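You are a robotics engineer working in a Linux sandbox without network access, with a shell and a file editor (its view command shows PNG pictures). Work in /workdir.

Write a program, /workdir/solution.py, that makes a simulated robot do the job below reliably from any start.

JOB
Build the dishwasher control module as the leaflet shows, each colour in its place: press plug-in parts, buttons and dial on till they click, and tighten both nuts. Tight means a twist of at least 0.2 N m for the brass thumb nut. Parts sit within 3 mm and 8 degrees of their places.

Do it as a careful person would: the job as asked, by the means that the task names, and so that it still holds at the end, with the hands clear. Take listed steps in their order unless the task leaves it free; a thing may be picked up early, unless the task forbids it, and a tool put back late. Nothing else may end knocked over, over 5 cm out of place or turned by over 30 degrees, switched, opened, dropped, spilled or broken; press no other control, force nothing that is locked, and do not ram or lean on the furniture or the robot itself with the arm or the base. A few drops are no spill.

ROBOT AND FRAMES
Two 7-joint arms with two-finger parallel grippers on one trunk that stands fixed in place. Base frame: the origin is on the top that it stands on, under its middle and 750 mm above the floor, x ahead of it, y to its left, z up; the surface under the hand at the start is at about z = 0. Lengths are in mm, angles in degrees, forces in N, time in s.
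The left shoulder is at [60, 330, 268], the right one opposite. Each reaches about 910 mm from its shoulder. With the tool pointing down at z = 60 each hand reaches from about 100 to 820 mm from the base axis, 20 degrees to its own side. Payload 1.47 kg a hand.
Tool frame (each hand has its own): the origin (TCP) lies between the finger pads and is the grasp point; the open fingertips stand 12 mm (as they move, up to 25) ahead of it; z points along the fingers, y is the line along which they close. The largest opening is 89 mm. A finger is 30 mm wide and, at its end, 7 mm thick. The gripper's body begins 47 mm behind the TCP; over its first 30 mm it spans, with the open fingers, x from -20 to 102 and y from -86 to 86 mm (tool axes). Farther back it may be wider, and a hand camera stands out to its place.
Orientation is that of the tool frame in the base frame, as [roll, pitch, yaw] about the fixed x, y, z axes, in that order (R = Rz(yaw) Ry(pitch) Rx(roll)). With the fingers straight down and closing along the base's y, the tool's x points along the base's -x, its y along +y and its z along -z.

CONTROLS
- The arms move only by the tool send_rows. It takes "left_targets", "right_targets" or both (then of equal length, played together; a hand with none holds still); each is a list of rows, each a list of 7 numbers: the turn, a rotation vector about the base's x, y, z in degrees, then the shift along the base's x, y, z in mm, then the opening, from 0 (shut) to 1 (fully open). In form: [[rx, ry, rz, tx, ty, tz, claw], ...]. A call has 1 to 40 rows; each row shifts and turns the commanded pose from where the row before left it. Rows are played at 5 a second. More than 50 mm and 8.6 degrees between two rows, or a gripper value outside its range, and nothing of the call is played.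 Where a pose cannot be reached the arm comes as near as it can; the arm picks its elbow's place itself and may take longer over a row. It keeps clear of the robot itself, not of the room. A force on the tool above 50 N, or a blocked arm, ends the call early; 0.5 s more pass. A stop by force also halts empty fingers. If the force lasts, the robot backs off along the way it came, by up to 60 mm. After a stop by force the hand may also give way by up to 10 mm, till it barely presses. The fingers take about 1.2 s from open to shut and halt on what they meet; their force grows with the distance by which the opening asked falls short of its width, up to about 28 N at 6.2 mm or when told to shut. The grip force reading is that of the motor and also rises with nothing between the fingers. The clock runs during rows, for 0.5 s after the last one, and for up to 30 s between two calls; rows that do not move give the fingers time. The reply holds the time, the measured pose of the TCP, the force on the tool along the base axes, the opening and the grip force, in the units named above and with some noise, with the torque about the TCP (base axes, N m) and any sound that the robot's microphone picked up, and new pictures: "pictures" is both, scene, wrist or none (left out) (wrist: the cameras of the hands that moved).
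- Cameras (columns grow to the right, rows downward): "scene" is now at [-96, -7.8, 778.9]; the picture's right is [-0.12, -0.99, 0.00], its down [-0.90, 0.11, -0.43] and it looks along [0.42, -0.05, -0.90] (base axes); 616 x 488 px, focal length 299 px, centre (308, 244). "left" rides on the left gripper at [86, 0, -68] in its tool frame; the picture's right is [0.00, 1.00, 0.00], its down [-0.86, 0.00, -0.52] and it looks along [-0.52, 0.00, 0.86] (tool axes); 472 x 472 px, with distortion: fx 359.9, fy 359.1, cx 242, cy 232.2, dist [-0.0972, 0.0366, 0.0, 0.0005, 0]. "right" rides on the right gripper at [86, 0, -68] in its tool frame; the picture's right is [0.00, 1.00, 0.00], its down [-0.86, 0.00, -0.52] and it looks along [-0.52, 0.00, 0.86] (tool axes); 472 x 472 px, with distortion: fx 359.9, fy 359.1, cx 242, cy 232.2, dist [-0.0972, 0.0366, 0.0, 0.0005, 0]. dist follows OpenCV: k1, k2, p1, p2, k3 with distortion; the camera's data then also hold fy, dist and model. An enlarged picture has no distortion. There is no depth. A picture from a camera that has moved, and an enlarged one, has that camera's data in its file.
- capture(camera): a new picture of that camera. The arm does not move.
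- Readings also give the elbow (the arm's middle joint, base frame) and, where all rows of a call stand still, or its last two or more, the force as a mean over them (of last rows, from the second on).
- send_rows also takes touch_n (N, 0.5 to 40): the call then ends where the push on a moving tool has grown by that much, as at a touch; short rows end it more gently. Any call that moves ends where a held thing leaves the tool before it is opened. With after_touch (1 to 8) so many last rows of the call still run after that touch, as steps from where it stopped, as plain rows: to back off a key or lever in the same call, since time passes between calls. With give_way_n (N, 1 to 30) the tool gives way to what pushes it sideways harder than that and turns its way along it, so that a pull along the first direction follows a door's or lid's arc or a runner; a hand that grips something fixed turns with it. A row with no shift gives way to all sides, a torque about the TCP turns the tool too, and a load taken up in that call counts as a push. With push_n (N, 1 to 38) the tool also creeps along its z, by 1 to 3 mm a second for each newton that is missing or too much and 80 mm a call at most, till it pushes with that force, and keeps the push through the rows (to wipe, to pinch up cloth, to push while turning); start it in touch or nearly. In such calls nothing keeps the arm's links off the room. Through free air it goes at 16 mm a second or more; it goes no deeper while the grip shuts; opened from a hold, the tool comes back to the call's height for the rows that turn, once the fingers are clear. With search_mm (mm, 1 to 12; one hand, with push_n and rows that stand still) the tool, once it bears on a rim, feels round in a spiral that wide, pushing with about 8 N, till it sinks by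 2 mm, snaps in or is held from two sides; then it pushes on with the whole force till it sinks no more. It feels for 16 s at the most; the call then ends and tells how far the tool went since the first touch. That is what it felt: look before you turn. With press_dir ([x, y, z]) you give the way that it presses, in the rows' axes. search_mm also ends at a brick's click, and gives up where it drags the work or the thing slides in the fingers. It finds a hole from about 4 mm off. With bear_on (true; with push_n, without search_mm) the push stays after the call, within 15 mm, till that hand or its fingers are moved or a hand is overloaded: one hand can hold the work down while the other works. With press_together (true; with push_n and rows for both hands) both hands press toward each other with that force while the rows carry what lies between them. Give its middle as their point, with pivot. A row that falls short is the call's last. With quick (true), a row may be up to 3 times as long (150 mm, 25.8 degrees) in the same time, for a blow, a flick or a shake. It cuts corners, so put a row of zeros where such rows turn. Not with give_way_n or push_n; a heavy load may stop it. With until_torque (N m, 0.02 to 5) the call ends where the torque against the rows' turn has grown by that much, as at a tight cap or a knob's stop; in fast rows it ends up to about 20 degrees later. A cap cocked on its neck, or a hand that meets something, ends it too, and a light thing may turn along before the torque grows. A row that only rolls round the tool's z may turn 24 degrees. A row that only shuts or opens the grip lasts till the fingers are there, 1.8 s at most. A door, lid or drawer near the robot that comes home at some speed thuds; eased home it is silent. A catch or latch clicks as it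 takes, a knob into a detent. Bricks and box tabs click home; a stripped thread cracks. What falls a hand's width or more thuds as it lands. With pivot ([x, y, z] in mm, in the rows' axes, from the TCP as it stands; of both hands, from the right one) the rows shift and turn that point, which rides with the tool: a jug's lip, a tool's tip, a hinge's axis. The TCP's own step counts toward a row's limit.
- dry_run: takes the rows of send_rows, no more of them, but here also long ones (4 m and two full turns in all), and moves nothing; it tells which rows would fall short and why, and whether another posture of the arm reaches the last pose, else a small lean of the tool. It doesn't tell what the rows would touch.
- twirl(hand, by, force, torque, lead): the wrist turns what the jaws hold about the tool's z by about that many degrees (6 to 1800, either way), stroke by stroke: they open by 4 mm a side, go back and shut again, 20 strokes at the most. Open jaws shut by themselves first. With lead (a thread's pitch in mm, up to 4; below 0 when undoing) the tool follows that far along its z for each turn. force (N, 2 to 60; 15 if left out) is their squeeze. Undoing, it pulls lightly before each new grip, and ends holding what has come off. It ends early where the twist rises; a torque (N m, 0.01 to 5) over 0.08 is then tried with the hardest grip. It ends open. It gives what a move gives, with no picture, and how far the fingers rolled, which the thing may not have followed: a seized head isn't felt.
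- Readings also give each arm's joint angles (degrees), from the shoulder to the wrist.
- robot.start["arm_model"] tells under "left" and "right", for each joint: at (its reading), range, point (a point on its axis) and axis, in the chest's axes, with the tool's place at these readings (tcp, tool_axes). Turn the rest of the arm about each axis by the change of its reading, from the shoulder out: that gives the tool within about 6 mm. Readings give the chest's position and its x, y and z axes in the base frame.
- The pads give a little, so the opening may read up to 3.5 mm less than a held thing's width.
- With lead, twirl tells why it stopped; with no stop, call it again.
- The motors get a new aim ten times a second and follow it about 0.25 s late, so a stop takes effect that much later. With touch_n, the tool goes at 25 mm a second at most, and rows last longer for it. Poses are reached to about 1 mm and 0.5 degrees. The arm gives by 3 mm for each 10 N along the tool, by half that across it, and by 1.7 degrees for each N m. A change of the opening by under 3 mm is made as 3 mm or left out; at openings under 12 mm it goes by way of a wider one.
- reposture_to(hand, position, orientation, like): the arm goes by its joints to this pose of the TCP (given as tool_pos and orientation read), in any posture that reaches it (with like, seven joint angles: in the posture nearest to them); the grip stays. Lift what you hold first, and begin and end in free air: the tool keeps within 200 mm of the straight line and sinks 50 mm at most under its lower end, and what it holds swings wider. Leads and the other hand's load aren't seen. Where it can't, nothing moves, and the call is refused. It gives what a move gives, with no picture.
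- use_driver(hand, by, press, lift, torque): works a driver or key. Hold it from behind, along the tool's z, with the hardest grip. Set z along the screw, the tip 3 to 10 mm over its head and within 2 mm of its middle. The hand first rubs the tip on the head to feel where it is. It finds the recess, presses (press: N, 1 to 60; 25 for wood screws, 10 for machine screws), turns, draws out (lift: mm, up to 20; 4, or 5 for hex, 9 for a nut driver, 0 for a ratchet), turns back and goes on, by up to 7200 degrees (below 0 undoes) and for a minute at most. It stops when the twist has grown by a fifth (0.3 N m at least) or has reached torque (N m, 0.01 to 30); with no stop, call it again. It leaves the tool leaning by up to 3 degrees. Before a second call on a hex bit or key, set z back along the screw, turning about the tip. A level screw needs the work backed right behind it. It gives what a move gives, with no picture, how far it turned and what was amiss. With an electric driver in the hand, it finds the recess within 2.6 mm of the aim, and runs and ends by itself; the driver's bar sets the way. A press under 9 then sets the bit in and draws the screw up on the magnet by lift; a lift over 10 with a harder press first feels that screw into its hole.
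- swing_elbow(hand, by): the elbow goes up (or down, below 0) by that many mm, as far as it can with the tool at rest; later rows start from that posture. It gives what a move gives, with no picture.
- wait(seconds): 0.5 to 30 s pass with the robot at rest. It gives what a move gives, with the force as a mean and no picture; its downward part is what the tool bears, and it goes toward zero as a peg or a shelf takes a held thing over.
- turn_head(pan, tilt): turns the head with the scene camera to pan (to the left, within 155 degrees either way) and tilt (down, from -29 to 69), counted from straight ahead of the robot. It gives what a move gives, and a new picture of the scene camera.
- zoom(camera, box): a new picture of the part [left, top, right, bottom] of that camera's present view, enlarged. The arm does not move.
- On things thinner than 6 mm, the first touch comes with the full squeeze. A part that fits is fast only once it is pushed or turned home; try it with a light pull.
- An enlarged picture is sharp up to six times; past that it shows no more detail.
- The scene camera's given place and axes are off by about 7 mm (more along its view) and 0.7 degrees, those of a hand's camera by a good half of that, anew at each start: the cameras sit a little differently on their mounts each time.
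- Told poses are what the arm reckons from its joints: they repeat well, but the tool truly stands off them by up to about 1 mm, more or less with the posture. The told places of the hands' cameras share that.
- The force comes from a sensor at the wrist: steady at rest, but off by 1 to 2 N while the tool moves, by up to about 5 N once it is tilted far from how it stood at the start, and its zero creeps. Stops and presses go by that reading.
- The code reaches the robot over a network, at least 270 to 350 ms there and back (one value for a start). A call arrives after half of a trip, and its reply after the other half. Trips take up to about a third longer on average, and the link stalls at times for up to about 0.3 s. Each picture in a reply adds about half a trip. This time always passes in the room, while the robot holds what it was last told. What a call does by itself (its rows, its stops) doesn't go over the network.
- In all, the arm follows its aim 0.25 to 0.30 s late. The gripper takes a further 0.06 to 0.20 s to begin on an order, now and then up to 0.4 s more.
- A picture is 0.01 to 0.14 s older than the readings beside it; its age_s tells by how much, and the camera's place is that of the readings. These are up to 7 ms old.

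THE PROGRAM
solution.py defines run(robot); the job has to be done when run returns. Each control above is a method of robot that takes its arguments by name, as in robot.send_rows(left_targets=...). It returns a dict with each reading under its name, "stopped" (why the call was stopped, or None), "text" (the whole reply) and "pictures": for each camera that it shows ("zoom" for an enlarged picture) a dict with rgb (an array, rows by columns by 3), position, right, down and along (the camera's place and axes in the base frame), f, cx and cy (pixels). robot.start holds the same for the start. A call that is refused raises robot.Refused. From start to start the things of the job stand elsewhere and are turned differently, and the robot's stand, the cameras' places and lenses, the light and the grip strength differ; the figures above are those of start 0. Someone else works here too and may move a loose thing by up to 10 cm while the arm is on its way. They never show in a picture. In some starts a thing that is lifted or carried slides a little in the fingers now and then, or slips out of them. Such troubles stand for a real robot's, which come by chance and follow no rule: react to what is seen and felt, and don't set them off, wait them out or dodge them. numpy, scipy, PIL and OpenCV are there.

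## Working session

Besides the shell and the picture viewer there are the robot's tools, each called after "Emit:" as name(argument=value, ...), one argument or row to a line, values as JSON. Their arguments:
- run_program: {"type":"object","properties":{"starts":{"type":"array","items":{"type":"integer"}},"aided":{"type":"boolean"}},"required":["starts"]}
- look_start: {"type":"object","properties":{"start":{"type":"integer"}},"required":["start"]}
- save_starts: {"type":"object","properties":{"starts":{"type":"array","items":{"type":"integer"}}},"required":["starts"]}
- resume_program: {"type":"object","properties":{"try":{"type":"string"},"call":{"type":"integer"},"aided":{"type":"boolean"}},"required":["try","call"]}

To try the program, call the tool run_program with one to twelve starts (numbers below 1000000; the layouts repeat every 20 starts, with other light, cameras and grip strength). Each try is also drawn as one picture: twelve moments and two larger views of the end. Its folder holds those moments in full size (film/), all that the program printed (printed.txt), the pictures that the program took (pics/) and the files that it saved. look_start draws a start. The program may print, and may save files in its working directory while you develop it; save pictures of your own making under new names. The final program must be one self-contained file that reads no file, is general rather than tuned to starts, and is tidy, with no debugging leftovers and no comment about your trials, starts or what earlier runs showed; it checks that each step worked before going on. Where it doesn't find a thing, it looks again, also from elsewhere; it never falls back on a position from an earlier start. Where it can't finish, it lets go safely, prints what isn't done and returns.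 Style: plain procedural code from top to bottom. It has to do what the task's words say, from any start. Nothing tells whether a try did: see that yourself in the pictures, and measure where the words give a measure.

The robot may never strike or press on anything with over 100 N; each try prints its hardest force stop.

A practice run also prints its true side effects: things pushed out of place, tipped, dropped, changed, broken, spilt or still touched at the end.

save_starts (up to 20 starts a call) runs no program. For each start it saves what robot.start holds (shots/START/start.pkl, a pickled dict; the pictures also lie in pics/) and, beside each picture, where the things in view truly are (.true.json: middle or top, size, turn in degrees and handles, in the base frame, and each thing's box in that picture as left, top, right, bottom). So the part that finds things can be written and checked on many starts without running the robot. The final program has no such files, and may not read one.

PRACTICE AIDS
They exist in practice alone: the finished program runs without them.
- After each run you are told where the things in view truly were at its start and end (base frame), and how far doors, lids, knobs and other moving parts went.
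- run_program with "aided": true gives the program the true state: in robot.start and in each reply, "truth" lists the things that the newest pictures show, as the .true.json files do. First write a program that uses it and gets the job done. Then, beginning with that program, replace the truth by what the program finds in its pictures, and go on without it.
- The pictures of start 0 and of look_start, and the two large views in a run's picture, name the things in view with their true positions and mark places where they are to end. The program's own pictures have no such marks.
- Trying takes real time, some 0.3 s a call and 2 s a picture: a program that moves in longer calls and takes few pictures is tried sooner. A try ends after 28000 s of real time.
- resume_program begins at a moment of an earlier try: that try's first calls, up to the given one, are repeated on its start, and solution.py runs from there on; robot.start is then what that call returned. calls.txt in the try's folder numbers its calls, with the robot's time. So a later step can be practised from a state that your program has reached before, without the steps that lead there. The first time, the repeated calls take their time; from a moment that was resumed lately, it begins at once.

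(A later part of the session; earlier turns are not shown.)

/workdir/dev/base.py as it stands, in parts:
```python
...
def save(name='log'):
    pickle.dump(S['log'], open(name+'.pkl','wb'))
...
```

View /tmp/end031.png

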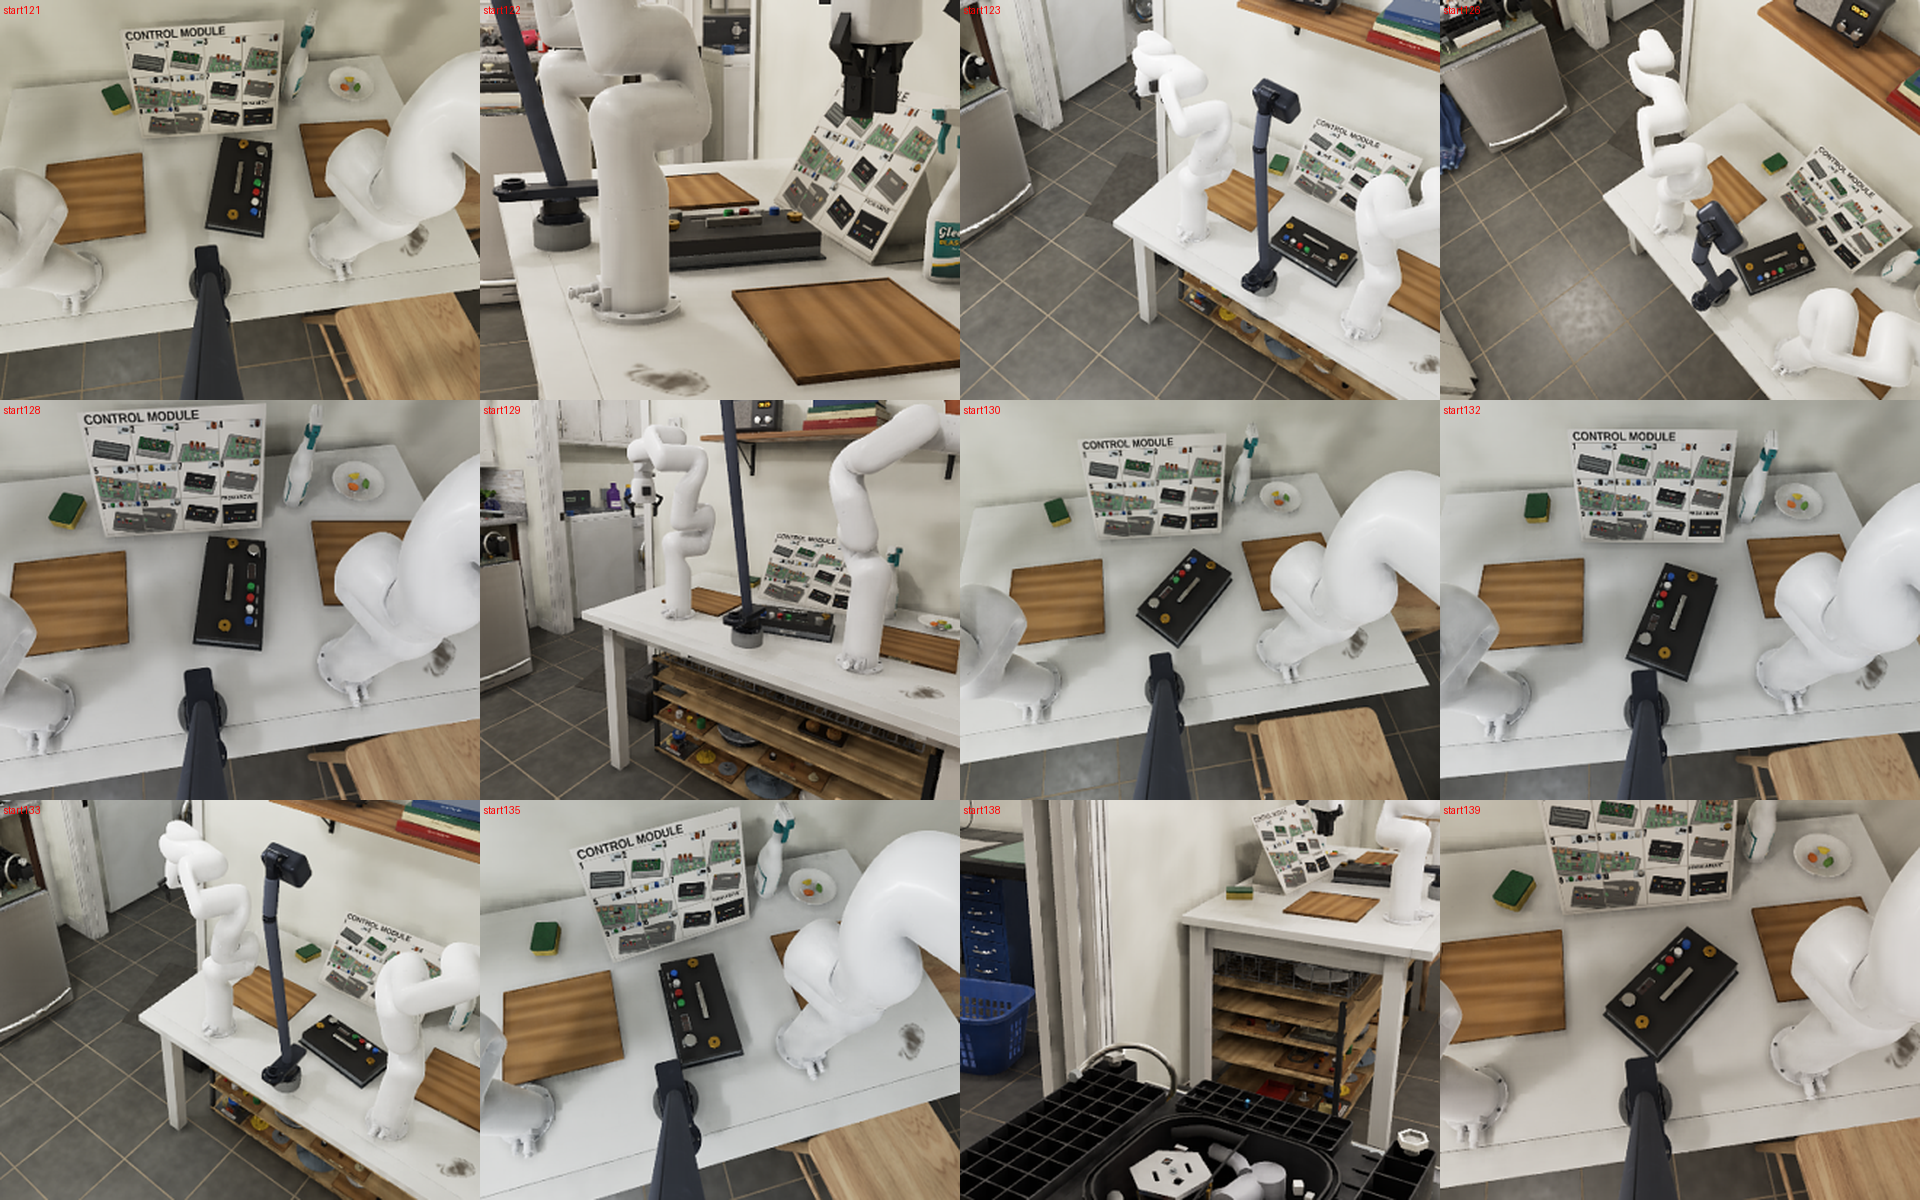

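View /tmp/last031.png

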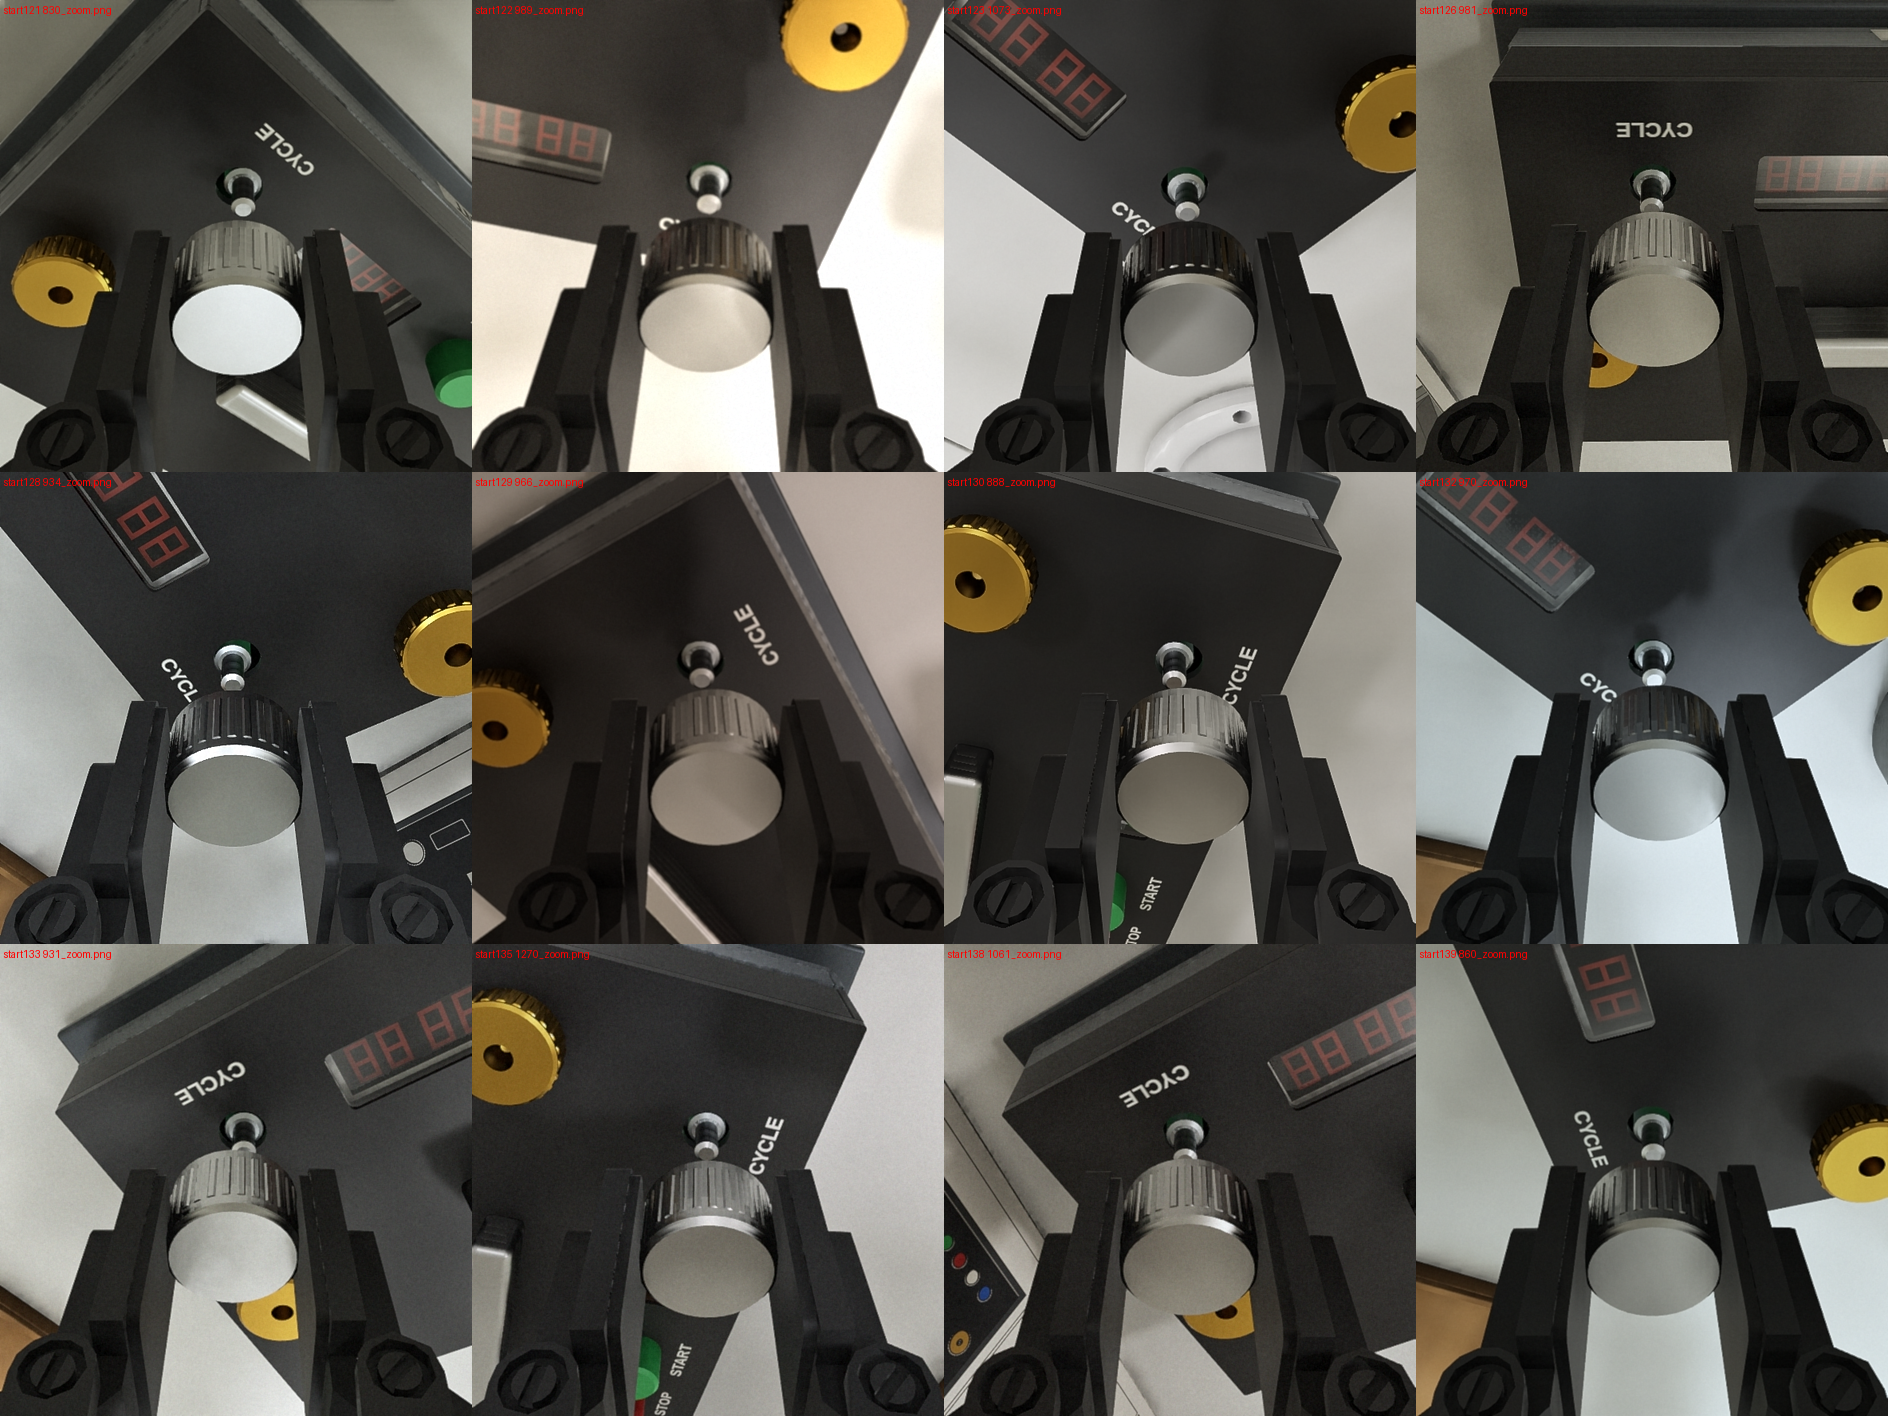

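```bash
cd /workdir; python3 - <<'E'
from PIL import Image, ImageDraw
ss=[122,123,126,129,133,138]
M=Image.new('RGB',(1280*2,400*3))
for i,s in enumerate(ss):
    im=Image.open(f'runs/031_start{s}/film.png').convert('RGB').crop((0,600,1280,1000))
    ImageDraw.Draw(im).text((4,4),str(s),fill=(255,0,0))
    M.paste(im,((i%2)*1280,(i//2)*400))
M.save('/tmp/big031.png')
E
for s in 121 122 123 126 128 129 130 132 133 135 138 139; do echo "== $s"; head -3 runs/031_start$s/calls.txt | cut -c1-200; grep -c . runs/031_start$s/calls.txt; done | head -20; grep -n -i "click" runs/031_start121/calls.txt | head
```

```text
== 121
1 1.3 s send_rows
2 3.0 s send_rows
3 4.5 s send_rows
779
== 122
1 1.5 s send_rows
2 3.3 s send_rows
3 4.5 s send_rows
933
== 123
1 1.3 s send_rows
2 3.0 s send_rows
3 4.3 s send_rows
1014
== 126
1 1.2 s send_rows
2 2.7 s send_rows
3 4.2 s send_rows
929
```

View /tmp/big031.png

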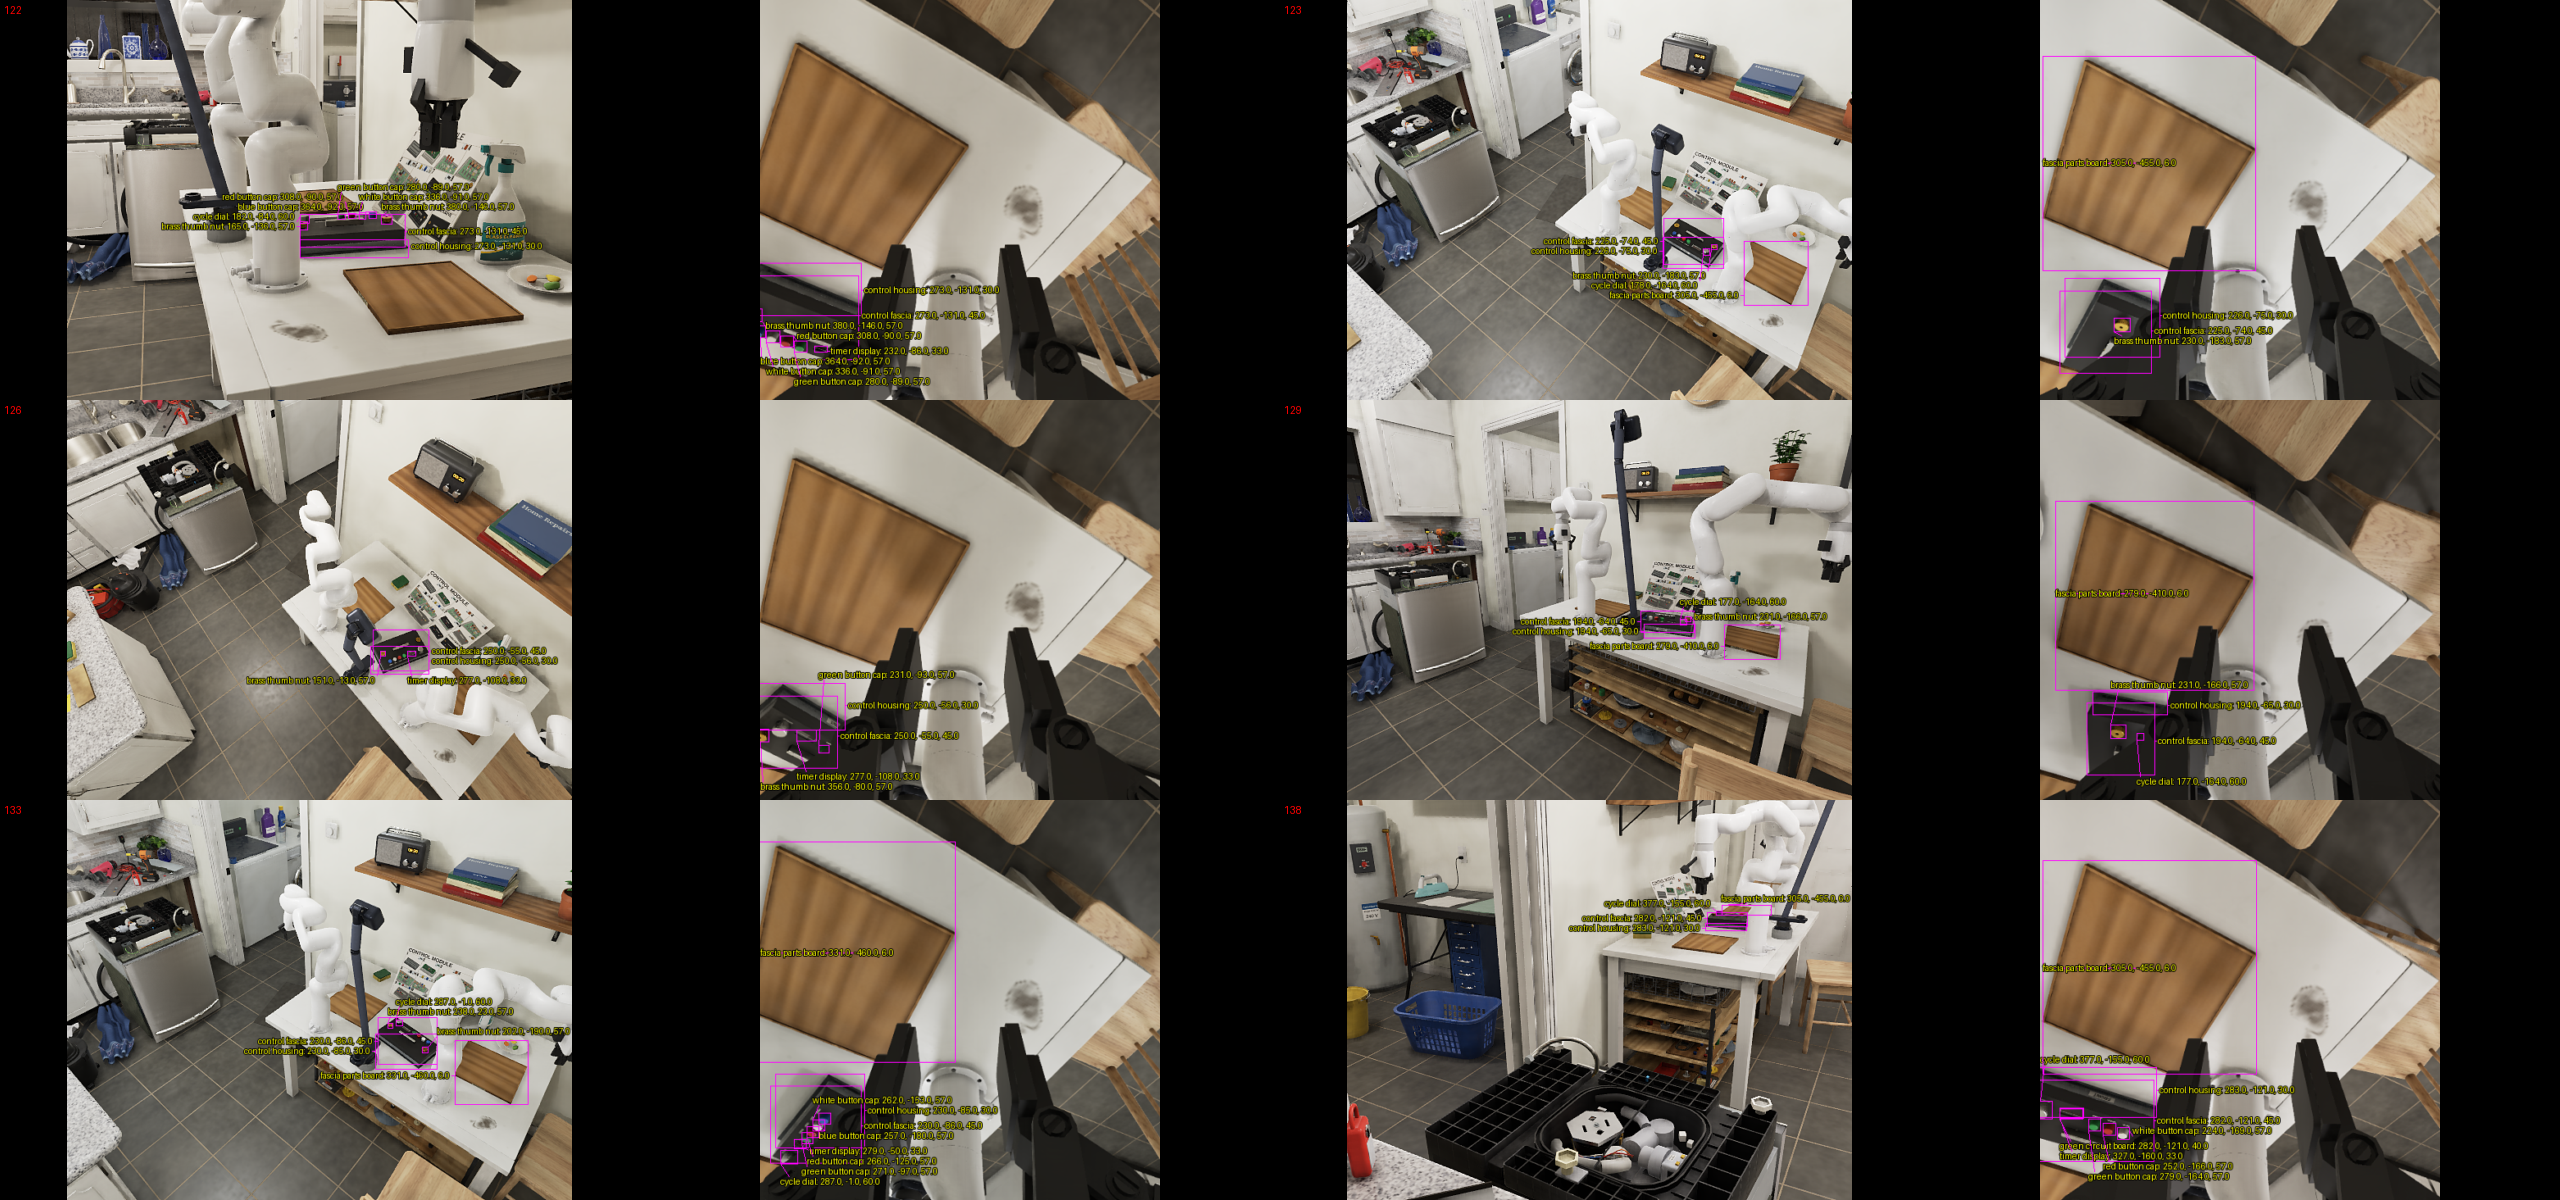

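```bash
cd /workdir; ls runs/031_start121/pics/*.png | xargs -n1 basename | sort -n | tr '\n' ' '; echo; grep -n "twirl\|until_torque" runs/031_start121/calls.txt | head -3; cut -d' ' -f4- runs/031_start121/calls.txt | sort | uniq -c; grep -n "^def " solution.py | tail -40; sed -n '/^def run/,$p' solution.py
```

```text
000_left.png 000_right.png 000_scene.png 011_right.png 014_right.png 016_right.png 019_right.png 021_right.png 024_right.png 028_left.png 030_left.png 033_left.png 035_left.png 038_left.png 040_left.png 043_zoom.png 044_zoom.png 046_zoom.png 048_zoom.png 050_zoom.png 051_zoom.png 058_zoom.png 059_zoom.png 062_zoom.png 063_zoom.png 065_zoom.png 066_zoom.png 071_zoom.png 072_zoom.png 074_zoom.png 075_zoom.png 076_zoom.png 078_zoom.png 079_zoom.png 080_zoom.png 081_zoom.png 084_zoom.png 087_zoom.png 089_zoom.png 091_zoom.png 092_zoom.png 094_zoom.png 096_zoom.png 099_zoom.png 107_zoom.png 108_zoom.png 114_right.png 131_right.png 136_right.png 145_zoom.png 156_zoom.png 174_zoom.png 191_zoom.png 202_zoom.png 220_zoom.png 238_zoom.png 249_zoom.png 265_zoom.png 276_zoom.png 287_zoom.png 299_zoom.png 309_zoom.png 323_zoom.png 336_zoom.png 349_zoom.png 361_zoom.png 374_zoom.png 385_zoom.png 388_zoom.png 403_zoom.png 414_zoom.png 425_zoom.png 439_zoom.png 453_zoom.png 454_zoom.png 457_right.png 470_right.png 474_right.png 479_zoom.png 491_zoom.png 583_zoom.png 596_zoom.png 727_zoom.png 740_zoom.png 751_zoom.png 763_zoom.png 774_zoom.png 787_zoom.png 797_zoom.png 809_zoom.png 819_zoom.png 830_zoom.png 
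     18 capture
     26 dry_run
    107 reposture_to
    557 send_rows
     71 zoom
1522:def clear_roll(tool, wrist, way, room):
1531:def wrist_angle(hand, tool):
1536:def plan_seating(hand, step, hold, width, room):
1548:def seating_handicaps(step):
1558:def plan_grip(thing, step, aims=("fit", "tip", "move")):
1574:def plan_next_grip(thing, step):
1592:def look_again(hand, thing, ends_known):
1613:def hover_over(thing, step):
1628:def comes_loose(hand, name):
1639:def close_on(grip):
1650:def take(grip):
1674:def let_go(gap):
1679:def free_spots(room, near, hands):
1690:def plan_setting_down(load):
1715:def set_down():
1736:def lower_and_let_go():
1754:def add_to_unit(step):
1763:def seat_room(unit, steps):
1769:def roomier_place():
1781:def drag(hand, goal):
1788:def slide_unit(place):
1813:def explain_shift(view, expected, pose):
1821:def check_hold(view):
1840:def check_seat(view, step):
1856:def carry_to_seat(step):
1866:def seated_tool(step, angle):
1870:def height_over(hand, tool):
1874:def feel_down(hand, radius):
1883:def lay_in(step):
1905:def start_in(step, leeway):
1926:def press_with_fingertips(hand, step):
1938:def press_in(step):
1958:def roll(hand, angle, rate, **options):
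1965:def regrip_nut(hand, start, sunk):
1975:def twist_on(hand):
1979:def screw_on(step):
2020:def begin(robot):
2037:def work_on(step):
2076:def attempt(action, *arguments):
2083:def run(robot):
def run(robot):
    begin(robot)
    attempt(clear_the_way, None)
    rounds = Counter()
    while STATE["steps"] and rounds[STATE["steps"][0]] < ROUNDS_PER_STEP:
        rounds[STATE["steps"][0]] += 1
        attempt(work_on, STATE["steps"][0])
    for action in (set_down, set_down, lower_and_let_go):
        if STATE["load"]:
            attempt(action)
    for hand in list(STATE["out"]):
        attempt(park, hand)
    undone = STATE["faults"] + [f"the {step[0]} isn't fitted" for step in STATE["steps"]]
    print("Not done: " + "; ".join(undone) if undone else "The module is built.")
```

```bash
cd /workdir; python3 - <<'E'
from PIL import Image, ImageDraw
import glob, os, json, numpy as np, cv2
ds=sorted(glob.glob('runs/031_*'))
M=Image.new('RGB',(4*472,3*472))
for i,d in enumerate(ds):
    fs=sorted(glob.glob(d+'/pics/*.png'),key=lambda s:int(os.path.basename(s).split('_')[0]))
    best=None
    for k,f in enumerate(fs):
        if 'scene' in f: continue
        a=cv2.cvtColor(np.array(Image.open(f).convert('RGB')),cv2.COLOR_RGB2HSV)
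        g=((a[...,0]>50)&(a[...,0]<90)&(a[...,1]>110)&(a[...,2]>25)).mean()
        if g>0.08: best=(k,f)
    k,f=best
    im=Image.open(f).convert('RGB').resize((472,472))
    ImageDraw.Draw(im).text((4,4),d[-8:]+' '+os.path.basename(f),fill=(255,0,0))
    M.paste(im,((i%4)*472,(i//4)*472))
M.save('/tmp/in031.png')
E
```

```text
(no output)
```

View /tmp/in031.png

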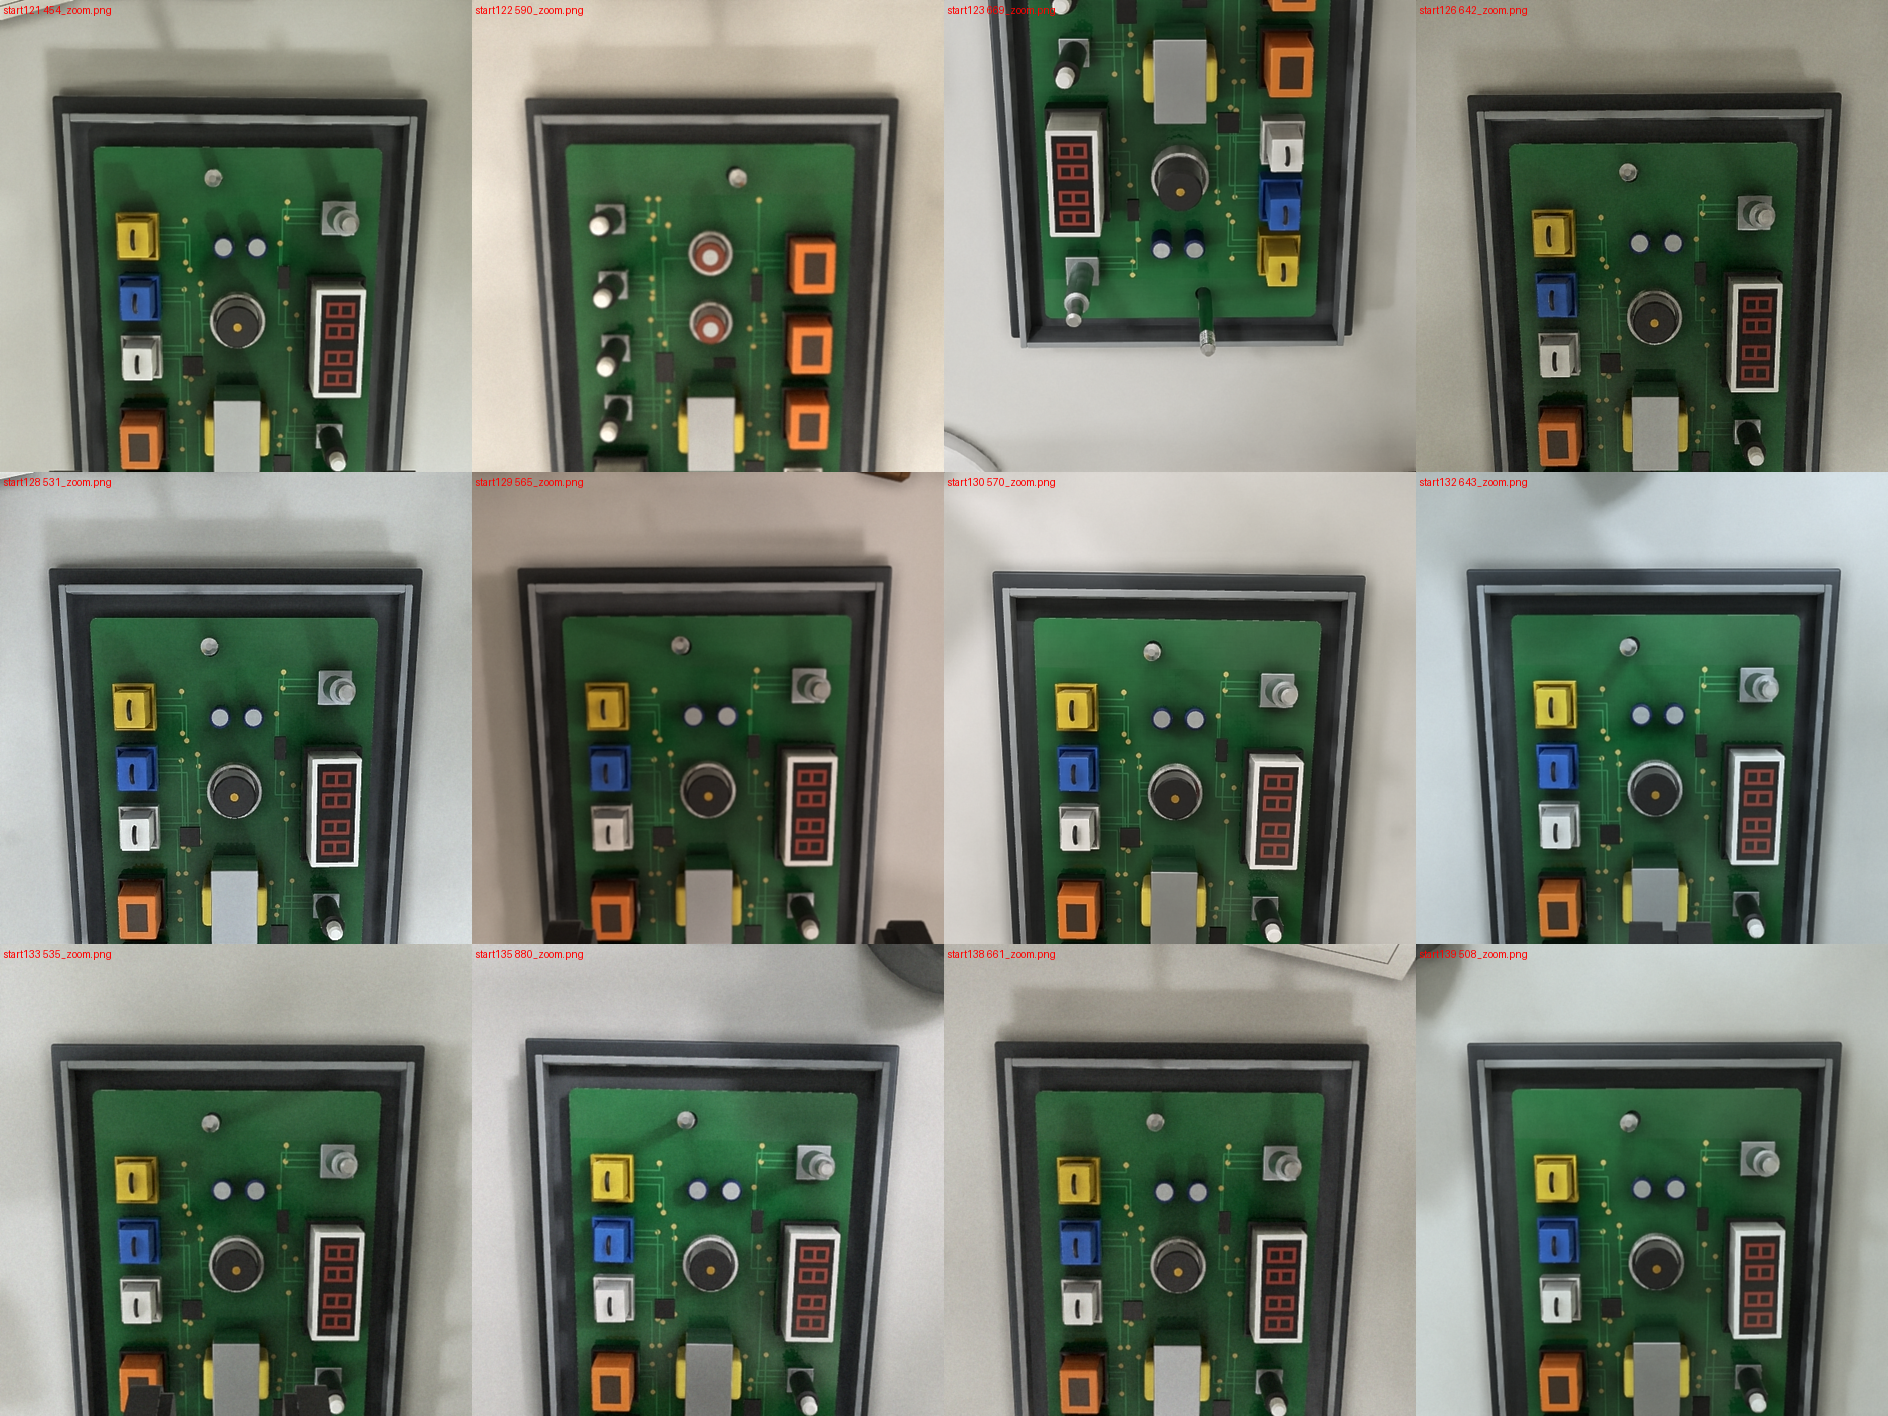

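```bash
cd /workdir; python3 - <<'E'
from PIL import Image, ImageDraw
import glob, os, json, numpy as np, cv2
ds=sorted(glob.glob('runs/031_*'))
M=Image.new('RGB',(4*472,3*472))
for i,d in enumerate(ds):
    fs=sorted(glob.glob(d+'/pics/*.png'),key=lambda s:int(os.path.basename(s).split('_')[0]))
    best=[]
    for k,f in enumerate(fs):
        if 'scene' in f: continue
        a=cv2.cvtColor(np.array(Image.open(f).convert('RGB')),cv2.COLOR_RGB2HSV)
        g=((a[...,0]>50)&(a[...,0]<90)&(a[...,1]>110)&(a[...,2]>25)).mean()
        if g>0.08: best.append((k,f))
    k,f=best[-2]
    im=Image.open(f).convert('RGB').resize((472,472))
    ImageDraw.Draw(im).text((4,4),d[-8:]+' '+os.path.basename(f),fill=(255,0,0))
    M.paste(im,((i%4)*472,(i//4)*472))
M.save('/tmp/in031b.png')
E
sed -n '/^def press_with_fingertips/,/^def begin/p' solution.py; grep -n "TIGHT" solution.py | head
```

```text
def press_with_fingertips(hand, step):
    """Presses on a part that sits in its seat but hasn't clicked."""
    top = seat_of(step)[:3, 3] + UP * spec_of(step[0])["size"][2] / 2
    tool = shift(*top) @ pointing(azimuth_of(tool_pose(hand))) @ shift(0, 0, -tip_length(0))
    go(hand, raised(tool, 14), 15)
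    set_jaws(hand, 0)
    glide(hand, raised(tool, -3), 1, touch_n=3)
    for force in (31, 37, 37):
        if not STATE["clicked"]:
            push(hand, force, 10)


def press_in(step):
    """Presses a plug-in part, a button cap or the dial home until it clicks."""
    hand = STATE["load"]["hand"]
    start_in(step, 3.5)
    for force in (22,) if step in PLUG_INS else (14, 22):
        if not STATE["clicked"]:
            push(hand, force)
    push(hand, 1, 6)
    let_go(3)
    try:
        if not STATE["clicked"]:
            lift(hand, 25)
            press_with_fingertips(hand, step)
    finally:
        add_to_unit(step)
        if not STATE["clicked"]:
            STATE["faults"].append(f"the {step[0]} is in its place but didn't click")
    lift(hand, HOVER)


def roll(hand, angle, rate, **options):
    """Rolls the tool about its fingers' line; gives how far it went and whether it was stopped."""
    before, count = tool_pose(hand), int(np.ceil(abs(angle) / rate))
    reply = play(hand, [np.r_[before[:3, 2] * angle / count, 0, 0, 0]] * count, **options)
    return angle + wrap(azimuth_of(before) - azimuth_of(tool_pose(hand)) - angle), bool(reply["stopped"])


def regrip_nut(hand, start, sunk):
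    """Lets go of a nut, rolls back to the start of the stroke and grips it again, so much lower."""
    set_jaws(hand, PARTS["nut"]["size"][0] + 8)
    back = (azimuth_of(start) - azimuth_of(tool_pose(hand)) + 30) % 360 - 30
    if back > 8:
        roll(hand, -back, 23)
    go(hand, raised(start, -sunk))
    set_jaws(hand, 0)


def twist_on(hand):
    return -np.dot(STATE["reading"][hand + "_wrist_torque"], tool_pose(hand)[:3, 2])


def screw_on(step):
    """Starts a nut on its stud, runs it down stroke by stroke and tightens it."""
    hand = STATE["load"]["hand"]
    start_in(step, THREAD_LENGTH + 1.3)
    push(hand, 4, 5)
    room, tool = room_maps(), tool_pose(hand)
    wrist = joints_of(hand)[6] * STATE["arms"][hand]["axis"][0][2]
    stroke = max(clear_roll(tool, wrist, 1, room), 24)
    back = min(clear_roll(tool, wrist, -1, room), 168 - stroke)
    tips = step[3] + THREAD_LENGTH + PARTS["nut"]["bare"] + 1
    start = shift(*tool[:2, 3], tips + tip_length(opening_of(hand))) @ pointing(azimuth_of(tool) + back)
    STATE["load"] = None
    add_to_unit(step)
    fault = "a nut is on its stud but isn't tight"
    STATE["faults"].append(fault)
    turns, full = 0, THREAD_LENGTH / THREAD_PITCH
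    while turns < full + 4:
        rolled, snug = roll(hand, stroke, 23 if turns + stroke / 360 < full - .7 else 6, until_torque=.12)
        turns, stroke, back = turns + rolled / 360, stroke + back, 0
        regrip_nut(hand, start, min(turns, full) * THREAD_PITCH)
        if snug:
            slack = twist_on(hand)
            rolled, tight = roll(hand, min(stroke, 58), 1.5, until_torque=TIGHT_TORQUE)
            if turns > full - 1.5 and (tight or twist_on(hand) - slack > .8 * TIGHT_TORQUE):
                roll(hand, 6, 1.5)
                STATE["faults"].remove(fault)
                break
            turns += rolled / 360
            regrip_nut(hand, start, min(turns, full) * THREAD_PITCH)
        play(hand, [(0, 0, 0, 0, 0, -1)])
    set_jaws(hand, PARTS["nut"]["size"][0] + 8)
    lift(hand, HOVER)


# ---------------------------------------------------------------------------------------------
# The job
# ---------------------------------------------------------------------------------------------

ROUNDS_PER_STEP = 16


def begin(robot):
1748:TIGHT_TORQUE = .3
2001:            rolled, tight = roll(hand, min(stroke, 58), 1.5, until_torque=TIGHT_TORQUE)
2002:            if turns > full - 1.5 and (tight or twist_on(hand) - slack > .8 * TIGHT_TORQUE):
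```

View /tmp/in031b.png

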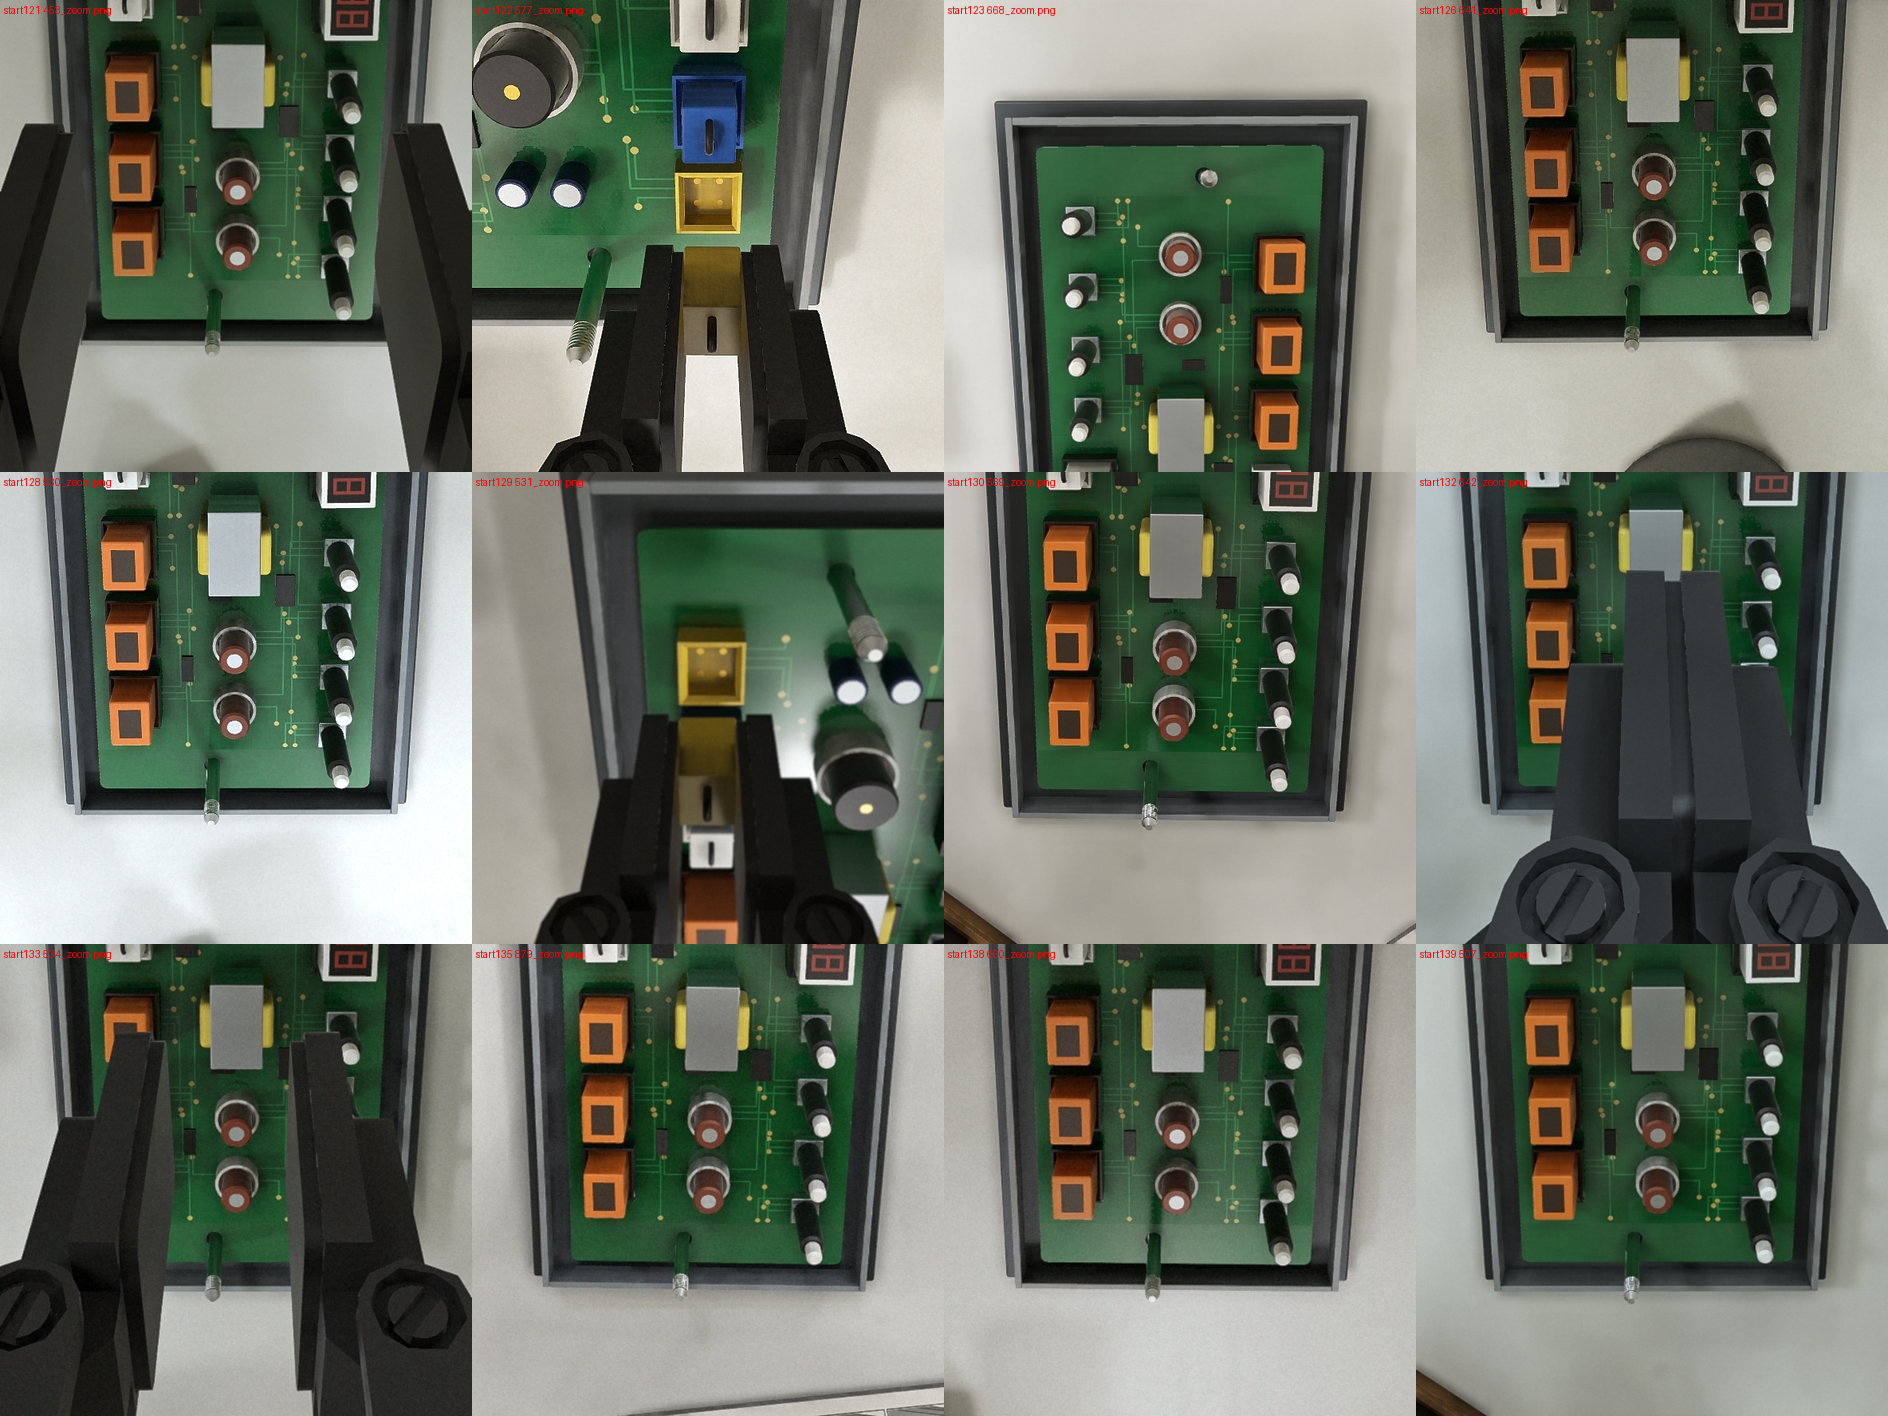

